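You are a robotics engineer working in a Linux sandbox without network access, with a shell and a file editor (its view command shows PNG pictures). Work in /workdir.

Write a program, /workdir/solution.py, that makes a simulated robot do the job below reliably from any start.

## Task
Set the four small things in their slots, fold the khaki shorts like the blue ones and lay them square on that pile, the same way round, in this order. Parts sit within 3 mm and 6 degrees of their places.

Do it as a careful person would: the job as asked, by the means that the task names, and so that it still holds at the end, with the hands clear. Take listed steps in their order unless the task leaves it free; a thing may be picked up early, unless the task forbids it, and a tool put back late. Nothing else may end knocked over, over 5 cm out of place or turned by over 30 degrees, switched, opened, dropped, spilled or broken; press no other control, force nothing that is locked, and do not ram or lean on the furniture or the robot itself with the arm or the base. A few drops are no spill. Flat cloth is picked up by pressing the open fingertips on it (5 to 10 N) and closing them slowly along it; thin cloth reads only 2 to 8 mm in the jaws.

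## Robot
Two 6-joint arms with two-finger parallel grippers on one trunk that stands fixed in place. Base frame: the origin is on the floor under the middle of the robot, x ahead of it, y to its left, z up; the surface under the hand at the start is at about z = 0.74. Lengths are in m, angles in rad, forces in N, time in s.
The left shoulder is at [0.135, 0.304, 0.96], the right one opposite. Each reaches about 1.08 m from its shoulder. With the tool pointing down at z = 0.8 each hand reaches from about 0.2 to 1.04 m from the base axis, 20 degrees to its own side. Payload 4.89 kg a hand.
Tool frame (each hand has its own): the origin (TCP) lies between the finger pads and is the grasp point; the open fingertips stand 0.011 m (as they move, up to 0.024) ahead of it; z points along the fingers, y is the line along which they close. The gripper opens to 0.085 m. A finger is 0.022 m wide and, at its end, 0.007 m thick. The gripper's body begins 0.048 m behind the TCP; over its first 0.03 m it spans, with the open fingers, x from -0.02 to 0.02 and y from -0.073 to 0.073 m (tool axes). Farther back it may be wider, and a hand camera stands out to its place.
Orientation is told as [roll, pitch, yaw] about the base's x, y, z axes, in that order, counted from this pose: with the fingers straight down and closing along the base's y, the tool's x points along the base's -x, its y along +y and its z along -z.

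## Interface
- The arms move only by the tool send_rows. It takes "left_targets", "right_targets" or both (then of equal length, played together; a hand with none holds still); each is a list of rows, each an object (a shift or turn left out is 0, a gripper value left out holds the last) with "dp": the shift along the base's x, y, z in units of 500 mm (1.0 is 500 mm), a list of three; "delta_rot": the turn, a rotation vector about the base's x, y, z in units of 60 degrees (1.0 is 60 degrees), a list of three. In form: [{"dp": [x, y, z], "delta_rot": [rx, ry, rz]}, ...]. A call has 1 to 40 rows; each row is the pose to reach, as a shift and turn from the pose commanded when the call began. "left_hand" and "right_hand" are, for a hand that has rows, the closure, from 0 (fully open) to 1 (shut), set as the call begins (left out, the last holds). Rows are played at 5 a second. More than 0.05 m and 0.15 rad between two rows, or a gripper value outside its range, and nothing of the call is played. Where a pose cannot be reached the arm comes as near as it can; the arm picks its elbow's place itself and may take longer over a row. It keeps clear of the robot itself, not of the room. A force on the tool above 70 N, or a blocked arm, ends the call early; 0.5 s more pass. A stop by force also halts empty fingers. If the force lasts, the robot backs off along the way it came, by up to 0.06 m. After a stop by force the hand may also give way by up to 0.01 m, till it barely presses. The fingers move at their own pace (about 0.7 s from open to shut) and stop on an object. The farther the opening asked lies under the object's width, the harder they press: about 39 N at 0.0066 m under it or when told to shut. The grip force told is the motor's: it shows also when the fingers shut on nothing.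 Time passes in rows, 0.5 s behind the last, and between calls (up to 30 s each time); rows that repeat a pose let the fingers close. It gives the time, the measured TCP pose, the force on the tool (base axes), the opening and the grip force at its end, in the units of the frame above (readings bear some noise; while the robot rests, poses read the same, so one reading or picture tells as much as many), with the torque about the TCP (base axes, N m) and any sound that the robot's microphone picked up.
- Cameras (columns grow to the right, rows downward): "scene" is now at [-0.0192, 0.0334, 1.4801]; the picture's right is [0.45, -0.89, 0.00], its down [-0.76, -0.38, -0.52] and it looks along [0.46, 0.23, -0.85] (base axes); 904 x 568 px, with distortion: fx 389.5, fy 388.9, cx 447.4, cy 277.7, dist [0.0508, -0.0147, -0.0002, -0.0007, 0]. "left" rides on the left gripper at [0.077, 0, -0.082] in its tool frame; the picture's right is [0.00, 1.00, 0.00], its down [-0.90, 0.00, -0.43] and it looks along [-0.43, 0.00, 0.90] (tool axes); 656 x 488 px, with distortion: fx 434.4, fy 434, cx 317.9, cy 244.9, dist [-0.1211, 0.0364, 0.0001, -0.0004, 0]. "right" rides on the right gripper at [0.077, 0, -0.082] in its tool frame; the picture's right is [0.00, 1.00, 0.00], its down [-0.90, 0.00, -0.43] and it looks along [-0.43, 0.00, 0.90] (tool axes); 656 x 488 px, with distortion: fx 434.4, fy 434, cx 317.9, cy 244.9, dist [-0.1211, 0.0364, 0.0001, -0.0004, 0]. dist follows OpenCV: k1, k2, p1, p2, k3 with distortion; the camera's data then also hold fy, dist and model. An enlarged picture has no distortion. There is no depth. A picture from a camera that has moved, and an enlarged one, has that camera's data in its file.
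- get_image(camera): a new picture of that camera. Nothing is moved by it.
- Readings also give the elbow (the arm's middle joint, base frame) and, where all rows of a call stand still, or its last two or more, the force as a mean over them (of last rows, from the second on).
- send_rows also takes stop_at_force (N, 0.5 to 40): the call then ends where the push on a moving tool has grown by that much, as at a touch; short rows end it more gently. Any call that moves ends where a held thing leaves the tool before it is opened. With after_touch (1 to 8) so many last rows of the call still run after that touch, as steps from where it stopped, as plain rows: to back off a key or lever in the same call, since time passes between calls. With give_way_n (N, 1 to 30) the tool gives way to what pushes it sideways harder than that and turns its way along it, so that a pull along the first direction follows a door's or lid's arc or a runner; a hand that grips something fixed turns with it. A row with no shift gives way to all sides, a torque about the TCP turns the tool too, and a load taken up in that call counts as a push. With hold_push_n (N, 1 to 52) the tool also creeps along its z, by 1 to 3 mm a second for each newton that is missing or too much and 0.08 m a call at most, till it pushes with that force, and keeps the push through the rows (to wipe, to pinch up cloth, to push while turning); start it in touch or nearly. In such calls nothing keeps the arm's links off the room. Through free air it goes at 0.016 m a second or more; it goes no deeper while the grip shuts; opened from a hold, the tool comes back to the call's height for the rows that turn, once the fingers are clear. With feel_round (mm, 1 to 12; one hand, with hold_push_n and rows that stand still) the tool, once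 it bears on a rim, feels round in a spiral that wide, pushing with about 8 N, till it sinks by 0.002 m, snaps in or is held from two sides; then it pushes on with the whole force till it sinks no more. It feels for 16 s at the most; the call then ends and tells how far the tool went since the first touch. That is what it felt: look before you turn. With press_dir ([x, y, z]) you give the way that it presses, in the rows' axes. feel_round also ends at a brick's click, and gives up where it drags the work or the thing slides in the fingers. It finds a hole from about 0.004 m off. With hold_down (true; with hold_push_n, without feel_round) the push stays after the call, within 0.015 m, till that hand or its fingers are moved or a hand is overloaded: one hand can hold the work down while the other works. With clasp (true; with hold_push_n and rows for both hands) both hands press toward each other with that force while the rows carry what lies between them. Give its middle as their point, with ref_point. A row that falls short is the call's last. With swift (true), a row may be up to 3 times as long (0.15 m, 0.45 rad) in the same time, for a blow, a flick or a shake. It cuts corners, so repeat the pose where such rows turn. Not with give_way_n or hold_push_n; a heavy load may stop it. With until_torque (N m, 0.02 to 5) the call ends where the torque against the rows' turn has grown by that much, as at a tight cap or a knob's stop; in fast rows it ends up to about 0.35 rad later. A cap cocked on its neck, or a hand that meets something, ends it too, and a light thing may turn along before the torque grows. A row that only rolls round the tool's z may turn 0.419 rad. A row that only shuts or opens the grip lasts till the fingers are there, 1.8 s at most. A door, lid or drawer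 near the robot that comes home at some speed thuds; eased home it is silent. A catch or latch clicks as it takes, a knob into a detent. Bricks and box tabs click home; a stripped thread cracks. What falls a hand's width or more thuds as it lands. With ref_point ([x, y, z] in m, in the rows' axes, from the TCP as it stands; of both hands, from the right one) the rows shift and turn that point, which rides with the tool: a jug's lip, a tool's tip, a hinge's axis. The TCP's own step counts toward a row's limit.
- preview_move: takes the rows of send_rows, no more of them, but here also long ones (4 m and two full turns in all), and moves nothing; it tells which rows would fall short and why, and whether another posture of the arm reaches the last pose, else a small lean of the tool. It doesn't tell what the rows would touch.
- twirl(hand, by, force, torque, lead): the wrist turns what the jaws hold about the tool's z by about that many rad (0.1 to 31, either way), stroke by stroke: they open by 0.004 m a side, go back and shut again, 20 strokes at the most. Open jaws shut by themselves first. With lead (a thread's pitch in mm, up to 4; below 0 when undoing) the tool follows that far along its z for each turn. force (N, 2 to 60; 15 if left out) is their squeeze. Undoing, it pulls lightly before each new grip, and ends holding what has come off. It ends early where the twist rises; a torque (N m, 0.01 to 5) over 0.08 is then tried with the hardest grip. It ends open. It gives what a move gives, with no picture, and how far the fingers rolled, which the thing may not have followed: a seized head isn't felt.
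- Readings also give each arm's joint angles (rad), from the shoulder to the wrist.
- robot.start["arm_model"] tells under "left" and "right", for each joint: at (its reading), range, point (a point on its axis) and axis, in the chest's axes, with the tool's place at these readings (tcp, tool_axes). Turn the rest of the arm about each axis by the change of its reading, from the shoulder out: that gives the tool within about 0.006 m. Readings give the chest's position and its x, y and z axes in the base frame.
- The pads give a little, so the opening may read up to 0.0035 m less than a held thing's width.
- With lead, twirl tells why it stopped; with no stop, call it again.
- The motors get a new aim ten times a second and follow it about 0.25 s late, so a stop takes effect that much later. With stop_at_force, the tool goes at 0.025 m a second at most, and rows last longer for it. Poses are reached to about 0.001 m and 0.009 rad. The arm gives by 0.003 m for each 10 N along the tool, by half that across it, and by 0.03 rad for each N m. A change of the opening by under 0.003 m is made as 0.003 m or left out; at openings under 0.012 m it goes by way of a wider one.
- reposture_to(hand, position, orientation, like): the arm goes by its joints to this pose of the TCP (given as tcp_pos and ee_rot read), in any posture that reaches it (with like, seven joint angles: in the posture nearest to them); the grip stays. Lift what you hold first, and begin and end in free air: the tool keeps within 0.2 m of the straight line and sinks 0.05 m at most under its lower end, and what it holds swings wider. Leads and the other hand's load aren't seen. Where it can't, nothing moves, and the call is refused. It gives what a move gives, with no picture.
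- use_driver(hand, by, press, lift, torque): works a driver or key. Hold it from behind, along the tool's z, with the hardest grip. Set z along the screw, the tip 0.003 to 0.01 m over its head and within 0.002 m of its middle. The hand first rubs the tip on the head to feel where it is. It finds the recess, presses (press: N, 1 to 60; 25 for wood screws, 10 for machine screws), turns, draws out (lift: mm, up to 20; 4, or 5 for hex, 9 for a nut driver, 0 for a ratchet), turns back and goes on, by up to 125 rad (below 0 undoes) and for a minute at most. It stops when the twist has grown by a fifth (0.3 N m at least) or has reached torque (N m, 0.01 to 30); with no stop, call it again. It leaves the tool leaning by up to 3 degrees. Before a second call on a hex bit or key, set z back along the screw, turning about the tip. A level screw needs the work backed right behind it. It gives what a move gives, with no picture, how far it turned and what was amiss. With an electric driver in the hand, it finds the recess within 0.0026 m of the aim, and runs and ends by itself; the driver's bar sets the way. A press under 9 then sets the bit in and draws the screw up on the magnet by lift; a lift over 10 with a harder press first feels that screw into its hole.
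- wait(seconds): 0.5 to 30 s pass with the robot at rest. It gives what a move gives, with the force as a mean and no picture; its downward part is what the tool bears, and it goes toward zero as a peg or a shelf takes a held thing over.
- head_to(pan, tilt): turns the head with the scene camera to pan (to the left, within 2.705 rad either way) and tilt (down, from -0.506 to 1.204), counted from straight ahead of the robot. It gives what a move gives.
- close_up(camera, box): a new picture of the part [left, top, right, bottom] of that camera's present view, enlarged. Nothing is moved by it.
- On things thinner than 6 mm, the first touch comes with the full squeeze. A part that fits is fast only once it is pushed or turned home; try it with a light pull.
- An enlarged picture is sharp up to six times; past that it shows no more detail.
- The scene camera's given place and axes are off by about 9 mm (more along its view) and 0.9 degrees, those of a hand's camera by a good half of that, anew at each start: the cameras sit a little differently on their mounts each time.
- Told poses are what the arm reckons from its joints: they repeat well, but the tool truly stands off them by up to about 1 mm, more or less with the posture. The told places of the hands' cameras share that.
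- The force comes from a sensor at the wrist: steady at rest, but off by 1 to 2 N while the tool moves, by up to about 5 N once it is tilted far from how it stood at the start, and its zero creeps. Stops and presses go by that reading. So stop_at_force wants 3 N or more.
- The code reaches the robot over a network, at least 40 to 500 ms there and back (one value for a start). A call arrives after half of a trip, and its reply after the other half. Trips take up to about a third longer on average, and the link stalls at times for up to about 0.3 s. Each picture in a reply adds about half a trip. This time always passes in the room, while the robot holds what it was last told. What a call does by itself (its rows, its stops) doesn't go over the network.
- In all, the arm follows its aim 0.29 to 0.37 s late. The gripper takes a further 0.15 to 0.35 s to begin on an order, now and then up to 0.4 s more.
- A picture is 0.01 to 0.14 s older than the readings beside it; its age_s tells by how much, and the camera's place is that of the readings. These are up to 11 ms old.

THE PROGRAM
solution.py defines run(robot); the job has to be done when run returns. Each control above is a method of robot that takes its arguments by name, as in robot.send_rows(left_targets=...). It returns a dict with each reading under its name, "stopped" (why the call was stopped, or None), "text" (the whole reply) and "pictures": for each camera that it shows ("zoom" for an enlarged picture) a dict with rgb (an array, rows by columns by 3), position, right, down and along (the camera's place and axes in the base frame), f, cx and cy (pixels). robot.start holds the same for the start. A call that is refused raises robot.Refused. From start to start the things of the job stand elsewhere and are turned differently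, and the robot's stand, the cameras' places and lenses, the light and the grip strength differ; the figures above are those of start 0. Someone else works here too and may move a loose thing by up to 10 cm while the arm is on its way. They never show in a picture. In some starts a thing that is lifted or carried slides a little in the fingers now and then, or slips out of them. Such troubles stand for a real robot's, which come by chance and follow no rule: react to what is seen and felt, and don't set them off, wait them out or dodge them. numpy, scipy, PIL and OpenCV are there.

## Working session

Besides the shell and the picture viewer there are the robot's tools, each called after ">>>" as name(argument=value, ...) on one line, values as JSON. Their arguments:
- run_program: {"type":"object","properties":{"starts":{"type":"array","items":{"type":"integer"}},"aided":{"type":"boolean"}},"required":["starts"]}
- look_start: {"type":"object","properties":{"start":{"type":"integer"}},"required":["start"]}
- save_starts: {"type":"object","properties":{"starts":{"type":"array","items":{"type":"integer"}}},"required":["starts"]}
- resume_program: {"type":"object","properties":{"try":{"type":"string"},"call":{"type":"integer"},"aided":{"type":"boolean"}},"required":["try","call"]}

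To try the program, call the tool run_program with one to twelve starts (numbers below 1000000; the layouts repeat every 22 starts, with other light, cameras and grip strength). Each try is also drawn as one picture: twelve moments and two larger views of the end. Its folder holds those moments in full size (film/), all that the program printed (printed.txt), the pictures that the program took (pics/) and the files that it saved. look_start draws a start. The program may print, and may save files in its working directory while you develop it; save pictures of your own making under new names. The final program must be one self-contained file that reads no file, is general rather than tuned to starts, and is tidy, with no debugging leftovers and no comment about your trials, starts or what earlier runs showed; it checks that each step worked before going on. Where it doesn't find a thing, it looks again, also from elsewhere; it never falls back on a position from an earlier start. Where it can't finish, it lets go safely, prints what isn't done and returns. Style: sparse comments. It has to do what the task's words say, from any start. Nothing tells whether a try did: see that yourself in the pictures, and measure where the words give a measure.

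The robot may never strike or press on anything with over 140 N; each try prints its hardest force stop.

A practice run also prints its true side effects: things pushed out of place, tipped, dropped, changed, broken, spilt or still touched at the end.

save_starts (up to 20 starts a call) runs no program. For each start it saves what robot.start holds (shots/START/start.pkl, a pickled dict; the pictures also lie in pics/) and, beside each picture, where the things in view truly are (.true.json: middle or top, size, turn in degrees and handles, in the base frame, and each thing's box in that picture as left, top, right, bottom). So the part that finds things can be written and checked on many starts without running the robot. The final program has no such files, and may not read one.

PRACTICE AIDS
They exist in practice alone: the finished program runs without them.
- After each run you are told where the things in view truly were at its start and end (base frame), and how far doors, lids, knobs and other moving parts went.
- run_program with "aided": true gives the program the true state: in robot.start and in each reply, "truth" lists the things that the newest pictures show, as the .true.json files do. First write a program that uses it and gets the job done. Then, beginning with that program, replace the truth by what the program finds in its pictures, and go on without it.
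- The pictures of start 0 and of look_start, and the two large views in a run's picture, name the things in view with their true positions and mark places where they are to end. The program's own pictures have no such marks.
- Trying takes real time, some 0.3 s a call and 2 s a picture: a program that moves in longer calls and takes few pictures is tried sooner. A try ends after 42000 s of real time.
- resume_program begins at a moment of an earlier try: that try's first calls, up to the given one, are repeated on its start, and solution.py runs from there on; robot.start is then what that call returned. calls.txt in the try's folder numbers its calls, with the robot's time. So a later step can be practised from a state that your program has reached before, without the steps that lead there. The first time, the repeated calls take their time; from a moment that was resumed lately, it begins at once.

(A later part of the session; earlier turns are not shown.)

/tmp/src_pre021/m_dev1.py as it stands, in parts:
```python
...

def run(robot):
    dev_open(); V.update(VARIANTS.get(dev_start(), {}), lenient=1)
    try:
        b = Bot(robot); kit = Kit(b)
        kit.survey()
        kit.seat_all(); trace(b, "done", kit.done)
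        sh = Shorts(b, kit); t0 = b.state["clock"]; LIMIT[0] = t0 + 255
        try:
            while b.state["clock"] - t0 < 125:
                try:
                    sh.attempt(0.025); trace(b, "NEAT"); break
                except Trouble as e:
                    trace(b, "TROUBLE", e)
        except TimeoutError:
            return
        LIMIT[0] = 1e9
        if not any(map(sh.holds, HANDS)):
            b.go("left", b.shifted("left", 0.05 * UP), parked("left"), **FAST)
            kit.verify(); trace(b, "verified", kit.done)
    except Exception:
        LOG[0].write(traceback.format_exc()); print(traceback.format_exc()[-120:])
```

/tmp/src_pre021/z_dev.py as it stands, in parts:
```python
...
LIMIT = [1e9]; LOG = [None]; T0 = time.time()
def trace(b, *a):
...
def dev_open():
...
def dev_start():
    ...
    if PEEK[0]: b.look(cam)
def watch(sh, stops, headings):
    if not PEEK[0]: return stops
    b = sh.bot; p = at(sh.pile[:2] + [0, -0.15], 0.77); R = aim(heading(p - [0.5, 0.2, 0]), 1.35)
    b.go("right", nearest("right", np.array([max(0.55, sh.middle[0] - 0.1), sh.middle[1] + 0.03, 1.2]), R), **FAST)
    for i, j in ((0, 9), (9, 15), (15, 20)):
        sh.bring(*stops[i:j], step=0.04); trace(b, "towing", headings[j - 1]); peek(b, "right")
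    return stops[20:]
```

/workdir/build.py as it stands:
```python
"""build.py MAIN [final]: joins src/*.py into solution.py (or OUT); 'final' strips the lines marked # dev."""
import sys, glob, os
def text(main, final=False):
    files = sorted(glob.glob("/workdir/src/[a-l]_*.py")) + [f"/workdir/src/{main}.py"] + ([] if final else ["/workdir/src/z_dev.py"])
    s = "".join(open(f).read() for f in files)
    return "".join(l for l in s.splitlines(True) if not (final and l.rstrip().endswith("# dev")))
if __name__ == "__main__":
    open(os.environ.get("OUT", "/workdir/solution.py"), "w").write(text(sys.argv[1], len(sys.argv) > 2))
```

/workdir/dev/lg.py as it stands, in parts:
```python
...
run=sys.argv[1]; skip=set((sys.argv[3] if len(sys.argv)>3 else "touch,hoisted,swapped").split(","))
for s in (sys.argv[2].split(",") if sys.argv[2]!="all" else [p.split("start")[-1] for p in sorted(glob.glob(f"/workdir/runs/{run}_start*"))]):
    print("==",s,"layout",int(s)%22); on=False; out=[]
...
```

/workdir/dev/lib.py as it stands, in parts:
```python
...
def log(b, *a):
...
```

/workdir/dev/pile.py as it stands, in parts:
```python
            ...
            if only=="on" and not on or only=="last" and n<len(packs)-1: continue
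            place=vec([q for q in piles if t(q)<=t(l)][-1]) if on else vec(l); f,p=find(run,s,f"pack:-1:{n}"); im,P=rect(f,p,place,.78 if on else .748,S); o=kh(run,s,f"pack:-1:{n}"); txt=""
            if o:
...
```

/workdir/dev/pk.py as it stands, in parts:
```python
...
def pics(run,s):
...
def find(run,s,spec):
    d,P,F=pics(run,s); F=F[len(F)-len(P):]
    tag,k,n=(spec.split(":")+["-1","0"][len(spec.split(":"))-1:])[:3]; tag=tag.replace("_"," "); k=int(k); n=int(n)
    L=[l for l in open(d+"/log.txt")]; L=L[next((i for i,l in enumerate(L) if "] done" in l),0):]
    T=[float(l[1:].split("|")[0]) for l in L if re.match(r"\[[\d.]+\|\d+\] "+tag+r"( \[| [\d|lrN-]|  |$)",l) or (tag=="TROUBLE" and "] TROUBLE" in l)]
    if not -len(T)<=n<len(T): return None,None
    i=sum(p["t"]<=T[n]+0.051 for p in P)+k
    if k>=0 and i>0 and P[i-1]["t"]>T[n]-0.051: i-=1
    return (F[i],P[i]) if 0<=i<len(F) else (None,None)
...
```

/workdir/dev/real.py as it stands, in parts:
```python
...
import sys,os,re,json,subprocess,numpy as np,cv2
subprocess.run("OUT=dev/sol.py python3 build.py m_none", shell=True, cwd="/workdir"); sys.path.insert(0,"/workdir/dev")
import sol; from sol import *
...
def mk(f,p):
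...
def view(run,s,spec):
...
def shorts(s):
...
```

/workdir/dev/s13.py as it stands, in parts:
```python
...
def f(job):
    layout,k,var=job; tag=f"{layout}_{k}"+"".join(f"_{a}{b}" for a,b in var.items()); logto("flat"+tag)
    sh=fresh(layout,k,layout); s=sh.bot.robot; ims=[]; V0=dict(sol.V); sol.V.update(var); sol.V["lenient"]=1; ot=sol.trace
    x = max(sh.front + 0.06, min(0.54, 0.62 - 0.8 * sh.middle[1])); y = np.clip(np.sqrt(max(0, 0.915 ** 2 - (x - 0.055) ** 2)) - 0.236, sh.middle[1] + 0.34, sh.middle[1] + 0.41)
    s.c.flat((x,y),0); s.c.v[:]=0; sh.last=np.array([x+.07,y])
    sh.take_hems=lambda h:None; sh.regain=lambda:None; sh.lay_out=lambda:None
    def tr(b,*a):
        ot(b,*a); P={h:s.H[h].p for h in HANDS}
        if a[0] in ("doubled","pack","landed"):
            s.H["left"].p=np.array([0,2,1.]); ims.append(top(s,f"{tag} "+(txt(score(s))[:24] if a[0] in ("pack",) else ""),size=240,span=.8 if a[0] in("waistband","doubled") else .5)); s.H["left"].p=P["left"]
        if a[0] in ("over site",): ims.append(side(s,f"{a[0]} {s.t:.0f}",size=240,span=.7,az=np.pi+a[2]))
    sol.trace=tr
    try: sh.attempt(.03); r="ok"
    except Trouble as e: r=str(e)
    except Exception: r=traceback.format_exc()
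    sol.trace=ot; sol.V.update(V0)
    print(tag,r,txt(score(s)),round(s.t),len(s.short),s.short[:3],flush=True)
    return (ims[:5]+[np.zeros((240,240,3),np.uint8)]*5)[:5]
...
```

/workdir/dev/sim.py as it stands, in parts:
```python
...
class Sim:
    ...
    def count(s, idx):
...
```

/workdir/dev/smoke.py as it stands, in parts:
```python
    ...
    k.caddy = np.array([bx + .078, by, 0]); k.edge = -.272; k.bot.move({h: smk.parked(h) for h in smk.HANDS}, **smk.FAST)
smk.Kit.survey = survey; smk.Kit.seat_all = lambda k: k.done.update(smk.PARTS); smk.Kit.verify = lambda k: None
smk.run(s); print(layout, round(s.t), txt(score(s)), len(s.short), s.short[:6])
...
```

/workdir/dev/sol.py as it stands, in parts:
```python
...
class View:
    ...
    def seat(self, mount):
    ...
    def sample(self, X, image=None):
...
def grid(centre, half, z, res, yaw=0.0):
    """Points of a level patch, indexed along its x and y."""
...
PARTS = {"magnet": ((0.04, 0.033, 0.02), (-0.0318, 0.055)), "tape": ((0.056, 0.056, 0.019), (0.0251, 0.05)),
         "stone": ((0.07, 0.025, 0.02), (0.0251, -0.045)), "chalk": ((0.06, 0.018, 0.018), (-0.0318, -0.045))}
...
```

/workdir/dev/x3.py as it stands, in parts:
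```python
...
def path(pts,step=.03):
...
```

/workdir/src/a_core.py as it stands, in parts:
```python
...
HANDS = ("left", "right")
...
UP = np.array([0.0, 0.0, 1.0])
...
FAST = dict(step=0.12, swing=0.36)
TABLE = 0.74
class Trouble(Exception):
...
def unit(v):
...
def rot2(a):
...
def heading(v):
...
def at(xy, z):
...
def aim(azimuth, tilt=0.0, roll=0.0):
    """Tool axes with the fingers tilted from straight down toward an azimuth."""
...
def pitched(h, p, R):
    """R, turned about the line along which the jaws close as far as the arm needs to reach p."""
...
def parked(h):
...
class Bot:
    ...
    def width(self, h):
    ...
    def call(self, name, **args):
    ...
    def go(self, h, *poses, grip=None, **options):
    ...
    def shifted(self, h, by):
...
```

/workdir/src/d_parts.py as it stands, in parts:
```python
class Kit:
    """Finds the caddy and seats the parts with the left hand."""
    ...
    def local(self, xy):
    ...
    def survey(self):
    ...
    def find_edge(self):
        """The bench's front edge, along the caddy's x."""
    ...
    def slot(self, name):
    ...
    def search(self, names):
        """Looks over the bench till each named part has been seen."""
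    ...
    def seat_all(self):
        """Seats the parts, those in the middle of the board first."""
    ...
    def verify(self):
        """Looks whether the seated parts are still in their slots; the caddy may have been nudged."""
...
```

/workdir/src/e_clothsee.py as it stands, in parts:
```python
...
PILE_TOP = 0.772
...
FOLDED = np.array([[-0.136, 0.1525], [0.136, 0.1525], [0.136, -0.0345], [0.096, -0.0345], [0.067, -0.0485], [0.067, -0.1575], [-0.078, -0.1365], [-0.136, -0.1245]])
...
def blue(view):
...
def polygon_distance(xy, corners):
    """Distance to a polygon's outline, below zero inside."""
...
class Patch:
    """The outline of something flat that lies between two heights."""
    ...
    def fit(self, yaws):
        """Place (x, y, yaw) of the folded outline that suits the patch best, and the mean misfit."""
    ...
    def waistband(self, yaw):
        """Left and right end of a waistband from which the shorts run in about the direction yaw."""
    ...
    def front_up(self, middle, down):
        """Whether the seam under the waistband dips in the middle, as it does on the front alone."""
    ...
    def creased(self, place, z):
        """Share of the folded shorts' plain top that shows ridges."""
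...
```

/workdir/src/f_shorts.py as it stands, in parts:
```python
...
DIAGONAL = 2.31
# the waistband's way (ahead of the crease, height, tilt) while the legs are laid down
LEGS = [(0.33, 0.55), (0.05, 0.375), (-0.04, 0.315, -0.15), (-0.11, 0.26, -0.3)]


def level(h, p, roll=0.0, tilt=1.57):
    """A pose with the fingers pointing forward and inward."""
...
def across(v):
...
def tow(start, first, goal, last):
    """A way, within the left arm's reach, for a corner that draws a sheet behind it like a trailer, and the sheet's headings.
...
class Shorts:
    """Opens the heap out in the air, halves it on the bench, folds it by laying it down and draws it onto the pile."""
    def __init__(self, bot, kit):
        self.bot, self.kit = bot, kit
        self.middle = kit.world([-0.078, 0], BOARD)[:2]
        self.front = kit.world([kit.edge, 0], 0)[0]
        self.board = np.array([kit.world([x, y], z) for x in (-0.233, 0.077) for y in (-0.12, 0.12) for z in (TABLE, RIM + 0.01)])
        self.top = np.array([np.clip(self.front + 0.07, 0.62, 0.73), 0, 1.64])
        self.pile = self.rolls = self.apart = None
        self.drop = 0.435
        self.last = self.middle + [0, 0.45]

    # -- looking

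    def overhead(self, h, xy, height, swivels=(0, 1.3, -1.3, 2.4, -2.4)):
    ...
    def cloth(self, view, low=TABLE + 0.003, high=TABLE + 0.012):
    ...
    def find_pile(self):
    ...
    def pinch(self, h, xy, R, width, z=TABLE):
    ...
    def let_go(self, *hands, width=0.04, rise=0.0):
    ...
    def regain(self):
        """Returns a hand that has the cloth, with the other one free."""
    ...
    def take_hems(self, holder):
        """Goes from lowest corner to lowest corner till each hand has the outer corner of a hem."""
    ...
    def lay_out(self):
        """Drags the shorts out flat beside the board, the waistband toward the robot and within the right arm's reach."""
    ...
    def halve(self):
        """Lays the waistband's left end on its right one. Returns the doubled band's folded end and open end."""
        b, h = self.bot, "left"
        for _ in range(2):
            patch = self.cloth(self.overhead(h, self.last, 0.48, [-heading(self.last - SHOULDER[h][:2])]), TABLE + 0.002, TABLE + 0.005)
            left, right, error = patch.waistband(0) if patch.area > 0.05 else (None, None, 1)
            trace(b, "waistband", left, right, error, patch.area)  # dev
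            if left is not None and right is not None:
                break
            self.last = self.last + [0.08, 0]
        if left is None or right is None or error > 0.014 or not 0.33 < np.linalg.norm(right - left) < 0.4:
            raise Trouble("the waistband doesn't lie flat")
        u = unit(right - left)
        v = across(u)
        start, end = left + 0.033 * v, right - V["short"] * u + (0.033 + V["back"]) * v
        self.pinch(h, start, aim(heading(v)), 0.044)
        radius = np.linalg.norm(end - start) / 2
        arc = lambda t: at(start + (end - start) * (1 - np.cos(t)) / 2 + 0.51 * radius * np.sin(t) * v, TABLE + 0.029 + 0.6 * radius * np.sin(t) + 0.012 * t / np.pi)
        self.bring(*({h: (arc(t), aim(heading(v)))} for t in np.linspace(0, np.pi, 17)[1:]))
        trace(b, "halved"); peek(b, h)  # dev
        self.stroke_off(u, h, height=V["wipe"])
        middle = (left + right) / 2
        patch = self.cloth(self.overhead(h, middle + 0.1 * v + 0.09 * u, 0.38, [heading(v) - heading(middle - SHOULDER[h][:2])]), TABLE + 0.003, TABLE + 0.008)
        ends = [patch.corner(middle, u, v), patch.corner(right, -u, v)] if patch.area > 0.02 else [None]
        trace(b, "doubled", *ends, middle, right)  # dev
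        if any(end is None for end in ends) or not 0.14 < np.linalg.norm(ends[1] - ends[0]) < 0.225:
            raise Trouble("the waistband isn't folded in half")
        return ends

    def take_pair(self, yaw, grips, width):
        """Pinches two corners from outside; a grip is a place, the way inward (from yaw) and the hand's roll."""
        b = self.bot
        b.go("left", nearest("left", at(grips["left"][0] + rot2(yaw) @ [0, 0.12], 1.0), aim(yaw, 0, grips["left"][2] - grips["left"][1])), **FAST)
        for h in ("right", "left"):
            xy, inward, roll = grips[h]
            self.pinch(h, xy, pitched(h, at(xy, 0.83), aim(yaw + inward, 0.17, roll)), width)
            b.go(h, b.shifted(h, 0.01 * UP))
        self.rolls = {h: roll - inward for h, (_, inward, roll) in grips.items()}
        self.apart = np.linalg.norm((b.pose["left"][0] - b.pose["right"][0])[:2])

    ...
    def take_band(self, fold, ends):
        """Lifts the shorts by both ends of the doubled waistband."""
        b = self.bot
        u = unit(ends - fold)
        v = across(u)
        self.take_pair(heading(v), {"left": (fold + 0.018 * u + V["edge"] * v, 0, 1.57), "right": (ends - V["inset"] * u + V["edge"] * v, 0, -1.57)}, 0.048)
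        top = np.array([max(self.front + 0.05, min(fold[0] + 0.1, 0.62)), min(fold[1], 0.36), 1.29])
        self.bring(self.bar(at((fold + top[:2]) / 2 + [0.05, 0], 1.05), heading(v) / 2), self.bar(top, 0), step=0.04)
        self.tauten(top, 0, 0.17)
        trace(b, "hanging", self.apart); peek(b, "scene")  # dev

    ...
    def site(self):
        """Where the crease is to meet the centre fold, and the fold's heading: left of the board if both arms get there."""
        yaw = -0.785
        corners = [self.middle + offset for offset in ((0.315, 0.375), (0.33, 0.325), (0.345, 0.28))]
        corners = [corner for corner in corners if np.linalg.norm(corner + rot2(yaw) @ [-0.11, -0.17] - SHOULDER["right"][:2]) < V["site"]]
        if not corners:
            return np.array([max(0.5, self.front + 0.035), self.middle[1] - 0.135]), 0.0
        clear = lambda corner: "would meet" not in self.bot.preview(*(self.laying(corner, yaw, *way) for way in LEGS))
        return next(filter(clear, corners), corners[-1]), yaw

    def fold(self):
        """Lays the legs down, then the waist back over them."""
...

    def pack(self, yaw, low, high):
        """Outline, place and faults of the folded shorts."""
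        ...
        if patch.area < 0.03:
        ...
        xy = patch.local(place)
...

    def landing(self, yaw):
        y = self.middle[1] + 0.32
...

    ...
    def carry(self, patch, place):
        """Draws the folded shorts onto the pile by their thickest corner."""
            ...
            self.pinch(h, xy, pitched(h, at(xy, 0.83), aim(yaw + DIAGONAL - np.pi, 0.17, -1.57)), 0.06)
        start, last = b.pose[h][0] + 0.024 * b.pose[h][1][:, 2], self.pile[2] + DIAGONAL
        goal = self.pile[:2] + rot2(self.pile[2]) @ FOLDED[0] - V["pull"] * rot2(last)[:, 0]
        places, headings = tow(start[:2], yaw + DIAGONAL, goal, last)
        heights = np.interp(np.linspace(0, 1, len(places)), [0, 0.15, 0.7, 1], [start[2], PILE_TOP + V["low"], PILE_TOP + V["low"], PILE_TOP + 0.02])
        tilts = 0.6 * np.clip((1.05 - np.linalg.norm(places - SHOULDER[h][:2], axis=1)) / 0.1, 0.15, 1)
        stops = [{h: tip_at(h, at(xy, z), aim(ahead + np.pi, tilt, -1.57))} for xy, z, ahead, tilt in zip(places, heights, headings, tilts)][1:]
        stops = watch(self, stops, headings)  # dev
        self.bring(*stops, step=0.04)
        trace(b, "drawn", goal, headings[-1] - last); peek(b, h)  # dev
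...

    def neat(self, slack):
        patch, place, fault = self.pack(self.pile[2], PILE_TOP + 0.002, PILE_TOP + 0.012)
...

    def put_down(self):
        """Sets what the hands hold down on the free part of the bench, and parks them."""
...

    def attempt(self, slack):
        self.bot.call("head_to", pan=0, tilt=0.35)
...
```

```bash
cd /workdir && python3 - <<'EOF'
F = "src/f_shorts.py"
s = open(F).read()
def rep(old, new):
    global s
    assert s.count(old) == 1, old
    s = s.replace(old, new)
rep('''        self.last = self.middle + [0, 0.45]
''', '''        self.last = self.middle + [0, 0.45]
        self.begun = bot.state["clock"] if bot else 0
        self.front_up = True
''')
rep('''        v = across(u)
        start, end = left + 0.033 * v''', '''        v = across(u)
        self.front_up = patch.front_up((left + right) / 2, v)
        trace(b, "face", self.front_up, patch.dip)  # dev
        if not self.front_up and self.spent() < PATIENCE:
            # lifted by this corner, they come down the other way up
            self.pinch(h, right + 0.033 * v, aim(heading(v)), 0.044)
            raise Trouble("the shorts lie face down")
        start, end = left + 0.033 * v''')
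rep('''    def take_pair(self, yaw, grips, width):
        """Pinches two corners from outside; a grip is a place, the way inward (from yaw) and the hand's roll."""''',
'''    def take_pair(self, yaw, grips, width, thickest=0.02):
        """Pinches two corners from outside; a grip is a place, the way inward (from yaw) and the hand's roll.

        A thick wad in the right hand shows that the upper layer has bunched up without the lower one."""''')
rep('''            self.pinch(h, xy, pitched(h, at(xy, 0.83), aim(yaw + inward, 0.17, roll)), width)
''', '''            R = pitched(h, at(xy, 0.83), aim(yaw + inward, 0.17, roll))
            self.pinch(h, xy, R, width)
            if h == "right" and b.width(h) > thickest:
                self.let_go(h, width=width + 0.01)
                self.pinch(h, xy + V["deeper"] * rot2(yaw + inward)[:, 0], R, width + 0.01)
''')
rep('''V["edge"] * v, 0, -1.57)}, 0.048)''', '''V["edge"] * v, 0, -1.57)}, 0.048, V["thickest"])''')
rep('''            return np.array([max(0.5, self.front + 0.035), self.middle[1] - 0.135]), 0.0
''', '''            return np.array([max(0.5, self.front + 0.028), self.middle[1] - (0.147 if self.front > 0.47 else 0.16)]), 0.0
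''')
a, b = s.index("    def pack(self"), s.index("    def landing(self")
s = s[:a] + '''    def pack(self, yaw, ground, slack):
        """Outline and place of the folded shorts, if they are smooth and in shape."""
        patch = self.cloth(self.overhead("left", self.last, 0.46), ground + 0.003, ground + 0.013)
        if patch.area < 0.03:
            raise Trouble("the folded shorts weren't seen")
        patch.points = patch.points[patch.points[:, 1] > self.middle[1] - 0.39]
        place, error = patch.fit([yaw])
        out = polygon_distance(patch.local(place), FOLDED)
        trace(self.bot, "pack", place, error, np.ptp(patch.local(place), axis=0) - np.ptp(FOLDED, axis=0), out.max(), out.min(), patch.creased(place, ground + 0.025), patch.whole)  # dev
        if max(1.4 * out.max(), -0.7 * out.min()) > slack or patch.creased(place, ground + 0.025) > 0.03:
            raise Trouble("the fold came out untidy")
        return patch, place

''' + s[b:]
rep('''self.pile[2] + DIAGONAL
        goal = self.pile[:2] + rot2(self.pile[2]) @ FOLDED[0] - V["pull"] * rot2(last)[:, 0]
        places, headings = tow(start[:2], yaw + DIAGONAL, goal, last)
''', '''self.pile[2] + DIAGONAL
        goal = self.pile[:2] + rot2(self.pile[2]) @ FOLDED[0] - V["pull"] * rot2(last)[:, 0]
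        places, headings = tow(start[:2], yaw + DIAGONAL, goal, last + V["over"])
''')
rep('''        stops = watch(self, stops, headings)  # dev
''', '')
a, b = s.index("    def neat(self"), s.index("    def put_down(self")
s = s[:a] + '''    def check_stack(self, slack):
        patch, place = self.pack(self.pile[2], PILE_TOP, slack)
        xy = patch.local(self.pile)
        edges = np.r_[xy.min(0) - FOLDED.min(0), xy.max(0) - FOLDED.max(0)]
        size = np.ptp(patch.local(place), axis=0) - np.ptp(FOLDED, axis=0)
        X = grid(self.pile, (0.28, 0.28), TABLE + 0.015, 0.004)
        showing = (X[patch.view.sample(X, blue(patch.view)) > 0, :2] - self.pile[:2]) @ rot2(self.pile[2])
        stray = (polygon_distance(showing, FOLDED) > 0.02).sum() * 0.004 ** 2
        trace(self.bot, "edges", edges, place - self.pile, stray)  # dev
        if V["force"].pop() if V["force"] else False: raise Trouble("forced")  # dev
        if abs(np.r_[edges, size]).max() > slack or abs(place[2] - self.pile[2]) > 4 * slack or stray > 0.001:
            raise Trouble("the shorts don't lie square on the pile")

''' + s[b:]
a = s.index("    def attempt(self")
s = s[:a] + '''    def spent(self):
        return self.bot.state["clock"] - self.begun

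    def attempt(self):
        self.bot.call("head_to", pan=0, tilt=0.35)
        self.take_hems(self.regain())
        self.lay_out()
        self.take_band(*self.halve())
        yaw = self.fold()
        self.find_pile()
        slack = np.interp(self.spent(), [200, PATIENCE], [0.022, 0.026])
        self.carry(*self.pack(yaw, TABLE, slack + (0.003 if self.spent() < PATIENCE else 0.02)))
        self.check_stack(slack)

    def stack(self):
        """Starts over whenever a check fails, for as long as there is time. Returns what is amiss in the end, if anything."""
        while True:
            try:
                self.attempt()
                amiss = None if self.front_up else "they are folded with their front outward"
                break
            except Trouble as trouble:
                amiss = str(trouble)
                trace(self.bot, "TROUBLE", amiss)  # dev
                if self.spent() > PATIENCE:
                    break
        self.put_down()
        return amiss


V = dict(short=0.02, back=-0.011, wipe=0.013, wipe2=0.015, stroke=0.06, inset=0.028, edge=0.021, slack=0.002, site=1.01, sag=0.2, skew=0.22, end=0.24, pull=0.038, low=0.05,
         limp=0.5, lengths=np.array([0.22, 0.32]), first="left", thickest=0.0078, deeper=0.003, over=0.02, force=[])
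'''
rep('''LEGS = [(0.33, 0.55), (0.05, 0.375), (-0.04, 0.315, -0.15), (-0.11, 0.26, -0.3)]
''', '''LEGS = [(0.33, 0.55), (0.05, 0.375), (-0.04, 0.315, -0.15), (-0.11, 0.26, -0.3)]
# seconds after which no new attempt is begun
PATIENCE = 760
''')
open(F, "w").write(s)

open("src/m_final.py", "w").write('''

def run(robot):
    bot = Bot(robot)
    kit, amiss = Kit(bot), "the small things come first"
    try:
        kit.survey()
        kit.seat_all()
    except Trouble as trouble:
        print(f"Stopped: {trouble}.")
    if kit.done == set(PARTS):
        amiss = Shorts(bot, kit).stack()
        kit.verify()
        kit.seat_all()
    for h in HANDS:
        bot.go(h, bot.shifted(h, 0.05 * UP), parked(h), grip=0.085, **FAST)
    for name in sorted(set(PARTS) - kit.done):
        print(f"Not done: the {name} isn't in its slot.")
    if amiss:
        print(f"Not done: the shorts aren't neatly on the pile ({amiss}).")
''')
open("src/m_dev1.py", "w").write(open("src/m_final.py").read().replace("def run(robot):", "def job(robot):") + '''

VARIANTS = {197: dict(first="right"), 183: dict(force=[1]), 189: dict(force=[1]), 182: dict(edge=.018, back=-.014), 194: dict(edge=.018, back=-.014)}


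def run(robot):
    dev_open(); V.update(VARIANTS.get(dev_start(), {}))
    init, stack = Shorts.__init__, Shorts.stack
    def timed(self):
        LIMIT[0] = self.begun + 425; trace(self.bot, "done", self.kit.done)
        r = stack(self); LIMIT[0] = 1e9; trace(self.bot, "END", r); return r
    Shorts.stack = timed
    try:
        job(robot)
    except TimeoutError:
        print("cap")
    except Exception:
        LOG[0].write(traceback.format_exc()); print(traceback.format_exc()[-120:])
''')
z = open("src/z_dev.py").read(); open("src/z_dev.py", "w").write(z[:z.index("def watch")])
EOF
cat > /tmp/q.py <<'EOF'
import sys; sys.path.insert(0,"/workdir/dev")
from real import *
import glob
sol.LOG[0]=None
for run in ("018","020"):
  for d in sorted(glob.glob(f"/workdir/runs/{run}_start*")):
    s=d.split("start")[-1]; out=[run,s]
    L=open(d+"/log.txt").read()
    # edge
    try:
        v=view(run,s,"edge"); cad=[l for l in L.splitlines() if "calibrated left" in l][-1]; c=np.array(json.loads(re.findall(r"\[[^\[\]|]*\]",cad)[1]))
        mount=np.array(json.loads(re.findall(r"\[[^\[\]|]*\]",cad)[0])); v.seat(mount)
        class B: 
            def look(s,h): return v
        k=Kit(B()); k.caddy=c; k.find_edge(); out+=["edge",round(k.edge,3),"was",re.search(r"edge (\S+)",L).group(1)]
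    except Exception as e: out+=[repr(e)]
    sh=shorts(s)
    m=[l for l in L.splitlines() if "] waistband [" in l and "None" not in l.split("| L")[0]]
    if m:
        try:
            v=view(run,s,"waistband"); p=sh.cloth(v,TABLE+.002,TABLE+.005); l,r,e=p.waistband(0); u=unit(r-l); out+=["front",p.front_up((l+r)/2,across(u)),round(p.dip,4)]
        except Exception as e: out+=[repr(e)]
    print(*out,flush=True)
EOF
python3 /tmp/q.py; sed -n 1,25p dev/pk.py
```

```text
018 154 AttributeError("'NoneType' object has no attribute 'seat'") AttributeError("'Patch' object has no attribute 'points'")
018 155 AttributeError("'NoneType' object has no attribute 'seat'") TypeError("unsupported operand type(s) for -: 'NoneType' and 'NoneType'")
018 156 AttributeError("'NoneType' object has no attribute 'seat'") TypeError("unsupported operand type(s) for -: 'NoneType' and 'NoneType'")
018 157 AttributeError("'NoneType' object has no attribute 'seat'") AttributeError("'Patch' object has no attribute 'points'")
018 158 AttributeError("'NoneType' object has no attribute 'seat'") TypeError("unsupported operand type(s) for -: 'NoneType' and 'NoneType'")
018 159 AttributeError("'NoneType' object has no attribute 'seat'") TypeError("unsupported operand type(s) for -: 'NoneType' and 'NoneType'")
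018 166 AttributeError("'NoneType' object has no attribute 'seat'") AttributeError("'Patch' object has no attribute 'points'")
018 168 AttributeError("'NoneType' object has no attribute 'seat'") TypeError("unsupported operand type(s) for -: 'NoneType' and 'NoneType'")
018 169 AttributeError("'NoneType' object has no attribute 'seat'") AttributeError("'Patch' object has no attribute 'points'")
020 176 AttributeError("'NoneType' object has no attribute 'seat'") front True 0.0117
020 177 AttributeError("'NoneType' object has no attribute 'seat'") front True 0.0134
020 178 AttributeError("'NoneType' object has no attribute 'seat'") front True 0.0123
020 179 AttributeError("'NoneType' object has no attribute 'seat'") front True 0.0117
020 180 AttributeError("'NoneType' object has no attribute 'seat'") front False 0.001
020 181 AttributeError("'NoneType' object has no attribute 'seat'") front True 0.0144
020 186 AttributeError("'NoneType' object has no attribute 'seat'") front True 0.0147
020 188 AttributeError("'NoneType' object has no attribute 'seat'") front False 0.0011
020 190 AttributeError("'NoneType' object has no attribute 'seat'") front True 0.0137
020 191 AttributeError("'NoneType' object has no attribute 'seat'") front False 0.0011
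020 192 AttributeError("'NoneType' object has no attribute 'seat'") front False 0.0009
020 195 AttributeError("'NoneType' object has no attribute 'seat'") front False -0.0
"""pk.py RUN COLS W 'tag[:k[:nth]],...' starts : montage of the picture taken k pictures after (k>=0) / before (k<0) the nth trace line with that tag"""
import sys,re,json,glob,os,numpy as np,cv2
def pics(run,s):
    d=f"/workdir/runs/{run}_start{s}"; P=[json.loads(l) for l in open(d+"/pics.jsonl")]
    F=sorted(glob.glob(d+"/pics/*.png"),key=lambda f:int(os.path.basename(f).split("_")[0]))
    return d,P,F
def find(run,s,spec):
    d,P,F=pics(run,s); F=F[len(F)-len(P):]
    tag,k,n=(spec.split(":")+["-1","0"][len(spec.split(":"))-1:])[:3]; tag=tag.replace("_"," "); k=int(k); n=int(n)
    L=[l for l in open(d+"/log.txt")]; L=L[next((i for i,l in enumerate(L) if "] done" in l),0):]
    T=[float(l[1:].split("|")[0]) for l in L if re.match(r"\[[\d.]+\|\d+\] "+tag+r"( \[| [\d|lrN-]|  |$)",l) or (tag=="TROUBLE" and "] TROUBLE" in l)]
    if not -len(T)<=n<len(T): return None,None
    i=sum(p["t"]<=T[n]+0.051 for p in P)+k
    if k>=0 and i>0 and P[i-1]["t"]>T[n]-0.051: i-=1
    return (F[i],P[i]) if 0<=i<len(F) else (None,None)
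if __name__=="__main__":
    run,cols,W=sys.argv[1],int(sys.argv[2]),int(sys.argv[3]); H=W*488//656; ims=[]
    for s in sys.argv[5].split(","):
        for spec in sys.argv[4].split(","):
            s_,*n=s.split(":"); sp=spec if not n else ":".join((spec.split(":")+["-1"])[:2]+n)
            f,p=find(run,s_,sp); im=np.zeros((H,W,3),np.uint8)
            if f:
                im=cv2.imread(f)
                if im.shape[1]>700: im=im[:,70:834]
                im=cv2.resize(im,(W,H),interpolation=cv2.INTER_AREA); im=np.uint8(np.clip(im*(170/max(60,np.percentile(im,85))),0,255))
```

```bash
cd /workdir && cat > /tmp/q.py <<'EOF'
import sys; sys.path.insert(0,"/workdir/dev")
from real import *
import glob
def tr(b,*a): print("   ",*[np.round(x,4) if isinstance(x,(np.ndarray,float)) else x for x in a]) if a[0] in ("pack","edges") else None
sol.trace=tr
for run in ("016","017","018","020"):
  res=[]
  for d in sorted(glob.glob(f"/workdir/runs/{run}_start*")):
    s=d.split("start")[-1]
    L=open(d+"/log.txt").read()
    try:
        _,P,F=pics(run,s); F=F[len(F)-len(P):]
        l=[l for l in L.splitlines() if "] edge " in l][0]; t=float(l[1:].split("|")[0]); i=sum(p["t"]<=t+.051 for p in P)-1
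        v=mk(F[i],P[i]); cad=[l for l in L.splitlines() if "calibrated left" in l][-1]; c=np.array(json.loads(re.findall(r"\[[^\[\]|]*\]",cad)[1]))
        class B: 
            def look(s,h): return v
        k=Kit(B()); k.caddy=c; k.find_edge(); res.append(f"{s}:{k.edge:.3f}/{l.split()[2]}")
    except Exception as e: res.append(s+repr(e)[:20])
  print(run,*res)
run="020"
for d in sorted(glob.glob(f"/workdir/runs/{run}_start*")):
    s=d.split("start")[-1]; L=open(d+"/log.txt").read(); sh=shorts(s)
    pk=[l for l in L.splitlines() if "] pack [" in l]
    if not pk: continue
    print(s)
    sh.pile=np.array(json.loads(re.findall(r"\[[^\[\]|]*\]",[l for l in L.splitlines() if "] pile [" in l][-1])[0]))
    for n,l in enumerate(pk):
        v=view(run,s,f"pack:-1:{n}"); sh.overhead=lambda *a:v; pl=json.loads(re.findall(r"\[[^\[\]|]*\]",l)[0])
        try:
            sh.pack(pl[2],TABLE,.025) if n==0 else sh.check_stack(.022)
        except Trouble as e: print("    ->",e)
EOF
python3 /tmp/q.py
```

```text
016 154IndexError('list ind
017 154:-0.271/-0.271 155:-0.273/-0.272 156:-0.269/-0.269 157:-0.272/-0.272 158:-0.272/-0.272 159:-0.272/-0.272 160:-0.273/-0.273 161:-0.272/-0.272 164:-0.272/-0.272 166:-0.272/-0.272 168:-0.273/-0.272 169:-0.272/-0.272
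018 154:-0.271/-0.271 155:-0.273/-0.272 156:-0.270/-0.27 157:-0.273/-0.272 158:-0.272/-0.272 159:-0.272/-0.272 166:-0.272/-0.272 168:-0.273/-0.272 169:-0.272/-0.272
020 176:-0.271/-0.271 177:-0.272/-0.272 178:-0.272/-0.272 179:-0.273/-0.272 180:-0.272/-0.272 181:-0.272/-0.272 186:-0.272/-0.272 188:-0.272/-0.333 190:-0.272/-0.272 191:-0.272/-0.271 192:-0.272/-0.272 195:-0.273/-0.272
176
    pack [ 0.689   0.1884 -0.7673] 0.0034 [ 0.0066 -0.0007] 0.0107 -0.0168 0.0058 True
    pack [ 0.4279  0.891  -0.0024] 0.0039 [0.0016 0.0121] 0.0115 -0.0128 0.0072 True
    edges [-0.0188 -0.0027 -0.0098  0.014 ] [-0.0122  0.0043 -0.0399] 0.0
177
    pack [ 0.791   0.1958 -0.8401] 0.0047 [0.0042 0.0201] 0.0153 -0.0163 0.0 True
    pack [0.5939 0.8982 6.3905] 0.0067 [0.0014 0.0279] 0.0212 -0.0191 0.0069 True
    -> the fold came out untidy
178
    pack [ 0.7072  0.3111 -0.9579] 0.011 [0.008  0.0428] 0.0266 -0.0212 0.198 True
    -> the fold came out untidy
    pack [ 0.4616  0.9981 -0.0063] 0.0085 [-0.01    0.0174] 0.025 -0.0319 0.1985 False
    -> the fold came out untidy
179
    pack [ 0.786   0.2576 -0.836 ] 0.0041 [ 0.0086 -0.0184] 0.0064 -0.0198 0.0013 True
    pack [0.5798 1.0452 6.2158] 0.0033 [ 0.0058 -0.0114] 0.005 -0.0144 0.0 False
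    edges [-0.008   0.0024 -0.0015 -0.0001] [-0.007  -0.008  -0.0749] 0.0
180
    pack [ 0.7731 -0.1385 -0.0156] 0.0082 [-0.001  -0.0103] 0.0254 -0.0262 0.1932 False
    -> the fold came out untidy
    pack [0.9018 0.9593 5.7986] 0.0119 [0.0093 0.0442] 0.0284 -0.0261 0.2351 False
    -> the fold came out untidy
181
    pack [ 0.726  -0.1992 -0.1003] 0.0037 [ 0.013  -0.0314] 0.0094 -0.0277 0.1879 False
    -> the fold came out untidy
    pack [ 0.8188  0.968  -0.1429] 0.0072 [0.0083 0.0126] 0.0247 -0.0189 0.0653 False
    -> the fold came out untidy
186
    pack [ 0.8334  0.2026 -0.8557] 0.0037 [0.0084 0.0029] 0.0163 -0.0115 0.0 True
    pack [0.5249 0.9913 6.2826] 0.0045 [0.003  0.0033] 0.0159 -0.0138 0.0004 False
    -> the fold came out untidy
188
    pack [ 0.7575 -0.2124 -0.0649] 0.0047 [ 0.0138 -0.0425] 0.0107 -0.0264 0.0 True
    pack [ 0.9728  0.9448 -0.1206] 0.0067 [0.0036 0.0262] 0.0193 -0.0222 0.008 True
    -> the fold came out untidy
190
    pack [ 0.6382 -0.0584 -0.0537] 0.0018 [ 0.006  -0.0455] 0.0048 -0.0055 0.0039 False
191
    pack [ 0.8282 -0.2103 -0.0796] 0.0038 [ 0.0107 -0.0391] 0.0101 -0.0177 0.0 False
    pack [0.9302 0.9357 5.9335] 0.0034 [0.0106 0.0051] 0.0105 -0.0164 0.0021 False
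    edges [-0.0149  0.0007 -0.0055  0.0097] [-0.0121 -0.0002 -0.0314] 0.0
192
    pack [ 0.7187 -0.2117 -0.0375] 0.0037 [ 0.0017 -0.0513] 0.0051 -0.0105 0.0 False
195
    pack [ 0.7463  0.2508 -0.8475] 0.0069 [0.0143 0.0275] 0.0252 -0.0201 0.0 True
    -> the fold came out untidy
    pack [0.5045 0.9309 6.0508] 0.0068 [0.0097 0.0218] 0.0235 -0.0182 0.0 False
    -> the fold came out untidy
```

```bash
cd /workdir && cat >> /tmp/q.py <<'EOF'
print("stray"); Patch.creased=lambda *a:0
for s in ("178","177","180","195"):
    L=open(f"/workdir/runs/020_start{s}/log.txt").read(); sh=shorts(s)
    sh.pile=np.array(json.loads(re.findall(r"\[[^\[\]|]*\]",[l for l in L.splitlines() if "] pile [" in l][-1])[0]))
    v=view(run,s,f"pack:-1:1"); sh.overhead=lambda *a:v
    try: sh.check_stack(.1)
    except Trouble as e: print("    ->",e)
EOF
python3 /tmp/q.py | sed -n '/stray/,$p'
sed -i 's/; sol.V\["lenient"\]=1;/; sol.PATIENCE=-1; sol.Patch.front_up=lambda p,*a:(setattr(p,"dip",0),True)[1]; sol.Patch.creased=lambda *a:0;/; s/sh.attempt(.03)/sh.attempt()/' dev/s13.py
sed -i 's/^smk.Kit.survey = survey;/smk.PATIENCE = 200; smk.Patch.front_up = lambda p, *a: (setattr(p, "dip", 0), True)[1]; smk.Kit.survey = survey;/' dev/smoke.py
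grep -n "Refused" dev/sim.py | head -3; cd dev; time python3 s13.py "[(3,1,{}),(12,1,{}),(14,1,{}),(6,1,{})]"
```

```text
stray
    pack [ 0.4616  0.9981 -0.0063] 0.0085 [-0.01    0.0174] 0.025 -0.0319 0 False
    edges [ 0.0032 -0.0102 -0.006   0.0034] [ 0.0059 -0.004   0.0407] 0.011
    -> the shorts don't lie square on the pile
    pack [0.5939 0.8982 6.3905] 0.0067 [0.0014 0.0279] 0.0212 -0.0191 0 True
    edges [-0.0018 -0.0075  0.0002  0.0223] [-0.002   0.0085  0.0325] 0.0
    pack [0.9018 0.9593 5.7986] 0.0119 [0.0093 0.0442] 0.0284 -0.0261 0 False
    edges [-0.0126 -0.0613 -0.0109  0.002 ] [-0.0259 -0.0291 -0.2535] 0.0
    pack [0.5045 0.9309 6.0508] 0.0068 [0.0097 0.0218] 0.0235 -0.0182 0 False
    edges [-0.018  -0.0181 -0.0049  0.0085] [-0.0115  0.0005 -0.0473] 0.0
136:                if len(rows) > 40: raise Refused("too many rows")
3_1 the fold came out untidy rms62 max139 y-61 o307,-794 t0.801 72 0 []
12_1 the fold came out untidy rms88 max207 y-7 o2,-1141 t0.810 72 0 []
6_1 the fold came out untidy rms61 max194 y-56 o331,-655 t0.797 72 0 []
14_1 the fold came out untidy rms40 max121 y1 o-16,27 t0.851 119 2 [(114.6, 'left', [0.381, 1.26, 0.907], 0.002), (116.9, 'left', [0.402, 1.234, 0.934], 0.001)]
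real	2m13.295s
user	3m44.769s
sys	0m0.183s
```

```bash
cd /workdir/dev; grep -n "def logto" -A4 hs.py; for f in $(ls -t /tmp/*flat* logs/*flat* *flat*.txt 2>/dev/null | head -4); do echo $f; sed 's/| L \[[^]]*\] \[[^]]*\]//; s/R \[[^]]*\] \[[^]]*\]//' $f | cut -c1-150; done; grep -n "imwrite" hs.py
```

```text
40:def logto(key):
41-    sol.LOG[:] = open(f"/tmp/st/log_{key}.txt", "w"), open("/dev/null", "w")
```

```bash
cd /workdir/dev; for f in /tmp/st/log_flat3_1.txt /tmp/st/log_flat14_1.txt; do echo $f; sed 's/| L \[[^]]*\] \[[^]]*\]//; s/R \[[^]]*\] \[[^]]*\]//' $f | cut -c1-150; done; ls -t ../pics | head -2
```

```text
/tmp/st/log_flat3_1.txt
[6.0|0] waistband [0.4762, 0.7622] [0.4762, 0.3908] 0.0024 0.1234  0.085  0.085 
[6.0|0] face True 0  0.085  0.085 
[9.9|0] touch left  0.044  0.085 stopped in row 1 (left hand): the force on the tool changed by as much as was asked
[11.3|2] pinch left  0.0086  0.085 
[15.2|6] halved  0.0086  0.085 
[20.2|8] doubled [0.4625, 0.5681] [0.4646, 0.4029] [0.4762, 0.5765] [0.4762, 0.3908]  0.085  0.085 
[26.6|9] touch right  0.085  0.048 stopped in row 1 (right hand): the force on the tool changed by as much as was asked
[28.0|10] pinch right  0.085  0.009 
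[33.5|13] touch right  0.085  0.058 stopped in row 1 (right hand): the force on the tool changed by as much as was asked
[34.8|14] pinch right  0.085  0.0088 
[39.3|19] touch left  0.048  0.0088 stopped in row 1 (left hand): the force on the tool changed by as much as was asked
[40.6|21] pinch left  0.009  0.0088 
[48.6|30] hanging 0.1463  0.009  0.0088 
[52.8|34] over site [0.345, 0.28] -0.785  0.009  0.0088 
[57.3|38] legs 0.33  0.009  0.0088 
[69.8|46] pile [0.4643, 1.0393, 0.0597] 0.0019 0.0701 False  0.085  0.085 
[72.2|46] pack [0.8071, 0.2665, -0.9364] 0.0145 [0.062, 0.0114] 0.043 -0.0518 0 True  0.085  0.085 
/tmp/st/log_flat14_1.txt
[6.0|46] waistband [0.4362, 0.7817] [0.4362, 0.4103] 0.0024 0.1234  0.085  0.085 
[6.0|46] face True 0  0.085  0.085 
[9.9|46] touch left  0.044  0.085 stopped in row 1 (left hand): the force on the tool changed by as much as was asked
[11.3|48] pinch left  0.0086  0.085 
[15.2|52] halved  0.0086  0.085 
[20.2|54] doubled [0.4222, 0.5878] [0.4248, 0.4141] [0.4362, 0.596] [0.4362, 0.4103]  0.085  0.085 
[26.8|54] touch right  0.085  0.048 stopped in row 1 (right hand): the force on the tool changed by as much as was asked
[28.2|56] pinch right  0.085  0.009 
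[33.7|59] touch right  0.085  0.058 stopped in row 1 (right hand): the force on the tool changed by as much as was asked
[35.0|60] pinch right  0.085  0.0088 
[39.5|66] touch left  0.048  0.0088 stopped in row 1 (left hand): the force on the tool changed by as much as was asked
[40.8|68] pinch left  0.009  0.0088 
[48.8|77] hanging 0.1539  0.009  0.0088 
[53.0|81] over site [0.005, -0.16] 0.0  0.009  0.0088 
[57.5|85] legs 0.33  0.009  0.0088 
[70.0|93] pile [0.52, 1.1127, -0.0698] 0.0018 0.0707 False  0.085  0.085 
[73.0|93] pack [0.6514, -0.0803, -0.074] 0.0081 [0.0371, -0.0673] 0.0275 -0.022 0 False  0.085  0.085 
[81.3|93] touch right  0.085  0.06 stopped in row 1 (right hand): the force on the tool changed by as much as was asked
[82.6|95] pinch right  0.085  0.009 
[87.1|100] touch left  0.06  0.009 stopped in row 1 (left hand): the force on the tool changed by as much as was asked
[88.4|101] pinch left  0.009  0.009 
[94.9|108] pack up 0.233  0.009  0.009 
[102.9|117] landed -0.85  0.009  0.009 
[114.6|130] drawn [0.4186, 1.2445] 0.0178  0.009  0.085 
[119.3|133] pack [0.5076, 1.1396, 0.0244] 0.0102 [0.0281, 0.0135] 0.0214 -0.0309 0 True  0.085  0.085 
m.png
e.png
```

View /workdir/pics/m.png

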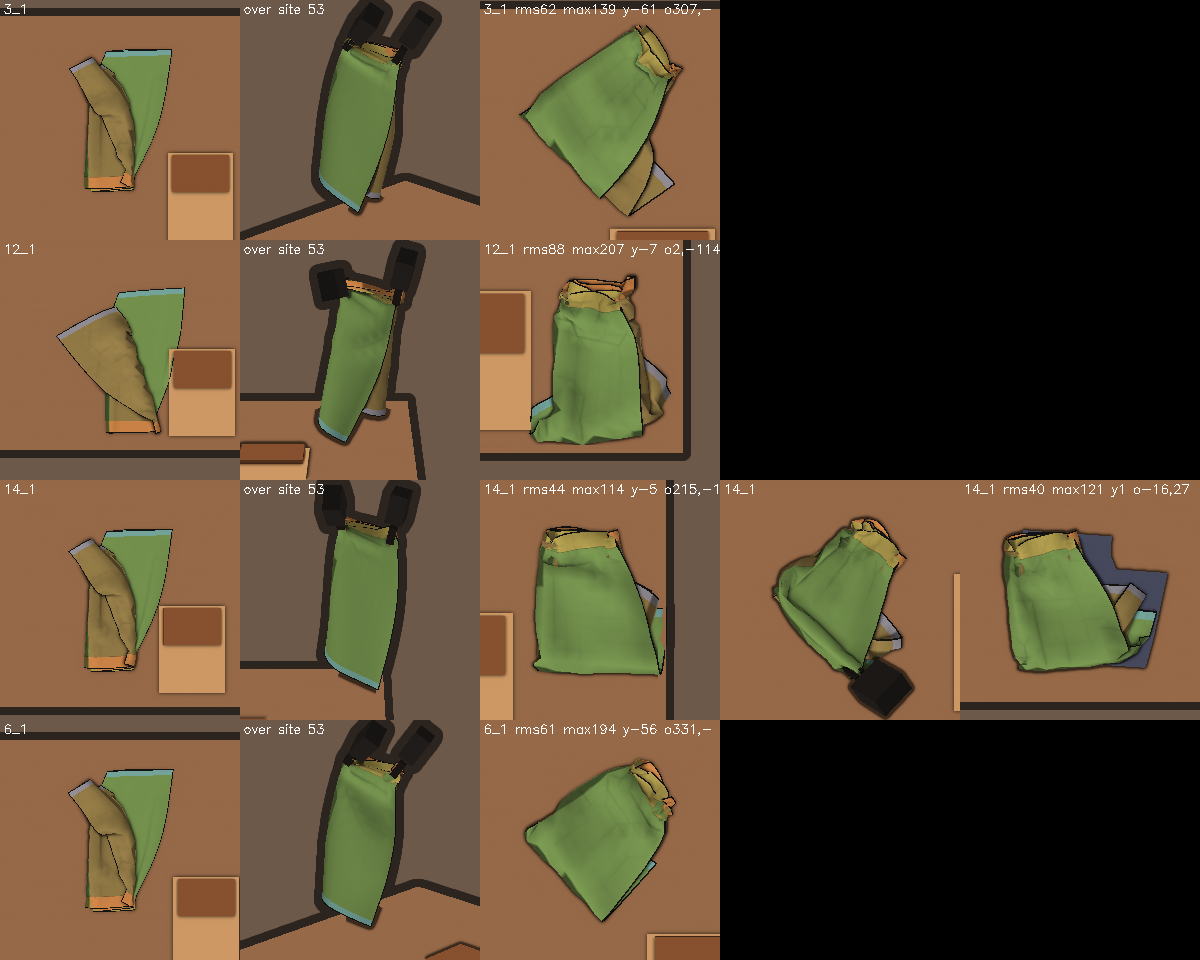

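```bash
cd /workdir; (timeout 560 python3 dev/smoke.py m_dev1 7 > /tmp/sm1.txt 2>&1 &) ; timeout 560 python3 dev/smoke.py m_final 12 final > /tmp/sm2.txt 2>&1; sleep 15; tail -c 2500 /tmp/sm1.txt; echo; echo ====; tail -c 600 /tmp/sm2.txt
```

```text
Not done: the shorts aren't neatly on the pile (the fold came out untidy).
7 293 rms99 max252 y-61 o198,-723 t0.840 0 []
[1.9|0] done {'stone', 'chalk', 'tape', 'magnet'} [4.7|0] found left [0.4895, 0.5215] 0.1461 [0.4895, 0.5215] [9.0|0] touch left [10.6|2] pinch left [17.3|8] hoisted left [22.1|13] tip right [0.6431, -0.0442, 1.3] 1.295 [25.5|16] took right 1.57 [32.1|22] swapped right [36.7|26] tip left [0.6525, 0.0209, 1.16] 1.155 [40.2|29] took left 1.57 [46.8|35] swapped left [51.3|39] tip right [0.5667, -0.0479, 1.145] 1.07 [54.8|43] took right 1.57 [61.4|50] swapped right [66.0|54] tip left [0.651, 0.0224, 1.045] 1.01 [69.5|57] took left 1.57 [76.0|64] swapped left [80.6|68] tip right [0.6721, 0.0093, 1.055] 1.015 [84.1|71] took right 1.57 [88.2|75] spread 0.5876 0.265 -0.0438 0.4213 [99.8|86] tip right [0.6636, 0.0154, 1.07] 1.025 [103.3|89] took right 1.57 [109.9|95] swapped right [109.9|95] TROUBLE the hems weren't found [120.6|104] hoisted right [125.1|108] tip left [0.6544, 0.0294, 1.065] 1.015 [128.6|111] took left 1.57 [135.2|117] swapped left [139.8|122] tip right [0.6365, -0.0277, 1.085] 1.03 [143.3|125] took right 1.57 [149.8|131] swapped right [154.4|135] tip left [0.611, 0.0177, 1.085] 1.045 [157.9|138] took left 1.57 [164.5|144] swapped left [169.1|149] tip right [0.5698, -0.0324, 1.065] 0.995 [172.5|152] took right 1.57 [179.1|158] swapped right [183.7|162] tip left [0.6137, 0.0342, 1.06] 0.98 [187.2|164] took left 1.57 [193.9|170] tip left [0.6836, -0.0197, 1.06] 1.06 [197.4|173] took left 1.57 [201.5|176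] spread 0.584 0.335 -0.0252 0.4055 [215.7|187] laid 0.54 0.49 [217.7|187] waistband [0.5479, 0.6835] [0.5533, 0.3207] 0.0079 0.1154 [217.7|187] face True 0 [221.7|187] touch left [223.3|188] pinch left [227.2|192] halved [232.5|195] doubled [0.5351, 0.464] [0.5459, 0.3175] [0.5506, 0.5021] [0.5533, 0.3207] [238.0|195] touch right [239.7|196] pinch right [245.2|199] touch right [246.9|200] pinch right [251.4|204] touch left [253.0|206] pinch left [261.0|215] hanging 0.1239 [265.5|219] over site [0.315, 0.375] -0.785 [270.3|224] legs 0.33 [282.9|231] pile [0.544, 0.9329, 6.3523] 0.002 0.0707 True [285.3|231] pack [0.8014, 0.2494, -1.2996] 0.0188 [0.0279, 0.0433] 0.0308 -0.0915 0.1064 True [285.3|231] TROUBLE the fold came out untidy [290.9|231] END the fold came out untidy 

====
ght 1.57 [140.8|129] swapped right [145.4|134] tip left [0.6634, 0.0557, 1.07] 0.97 [148.8|137] took left 1.57 [155.4|145] swapped left [160.0|150] tip right [0.6605, -0.0515, 1.085] 1.005 [163.5|154] took right 1.57 [170.1|162] swapped right [174.6|167] tip left [0.6764, -0.0011, 1.055] 0.98 [178.1|171] took left 1.57 [184.7|179] swapped left [189.3|185] tip right [0.7517, -0.0067, 1.085] 1.075 [192.8|189] took right 1.57 [199.3|196] swapped right [203.9|201] tip left [0.7074, 0.0711, 1.085] 1.035 [207.4|205] took left 1.57 [214.0|212] swapped left [214.0|212] TROUBLE the hems weren't found 
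```

```bash
cd /workdir; head -c 300 /tmp/sm2.txt; echo; python3 build.py m_dev1 && python3 -m py_compile solution.py && wc -l solution.py
```

```text
Not done: the shorts aren't neatly on the pile (the hems weren't found).
12 250 rms128 max314 y11 o-68,-487 t0.812 0 []
[1.9|0] done {'tape', 'magnet', 'chalk', 'stone'} [5.3|0] found left [0.9151, 0.5526] 0.1717 [0.9151, 0.5526] [9.8|0] touch left [11.4|2] pinch left [18.1|10] hoisted left [22.9|15
1486 solution.py
```

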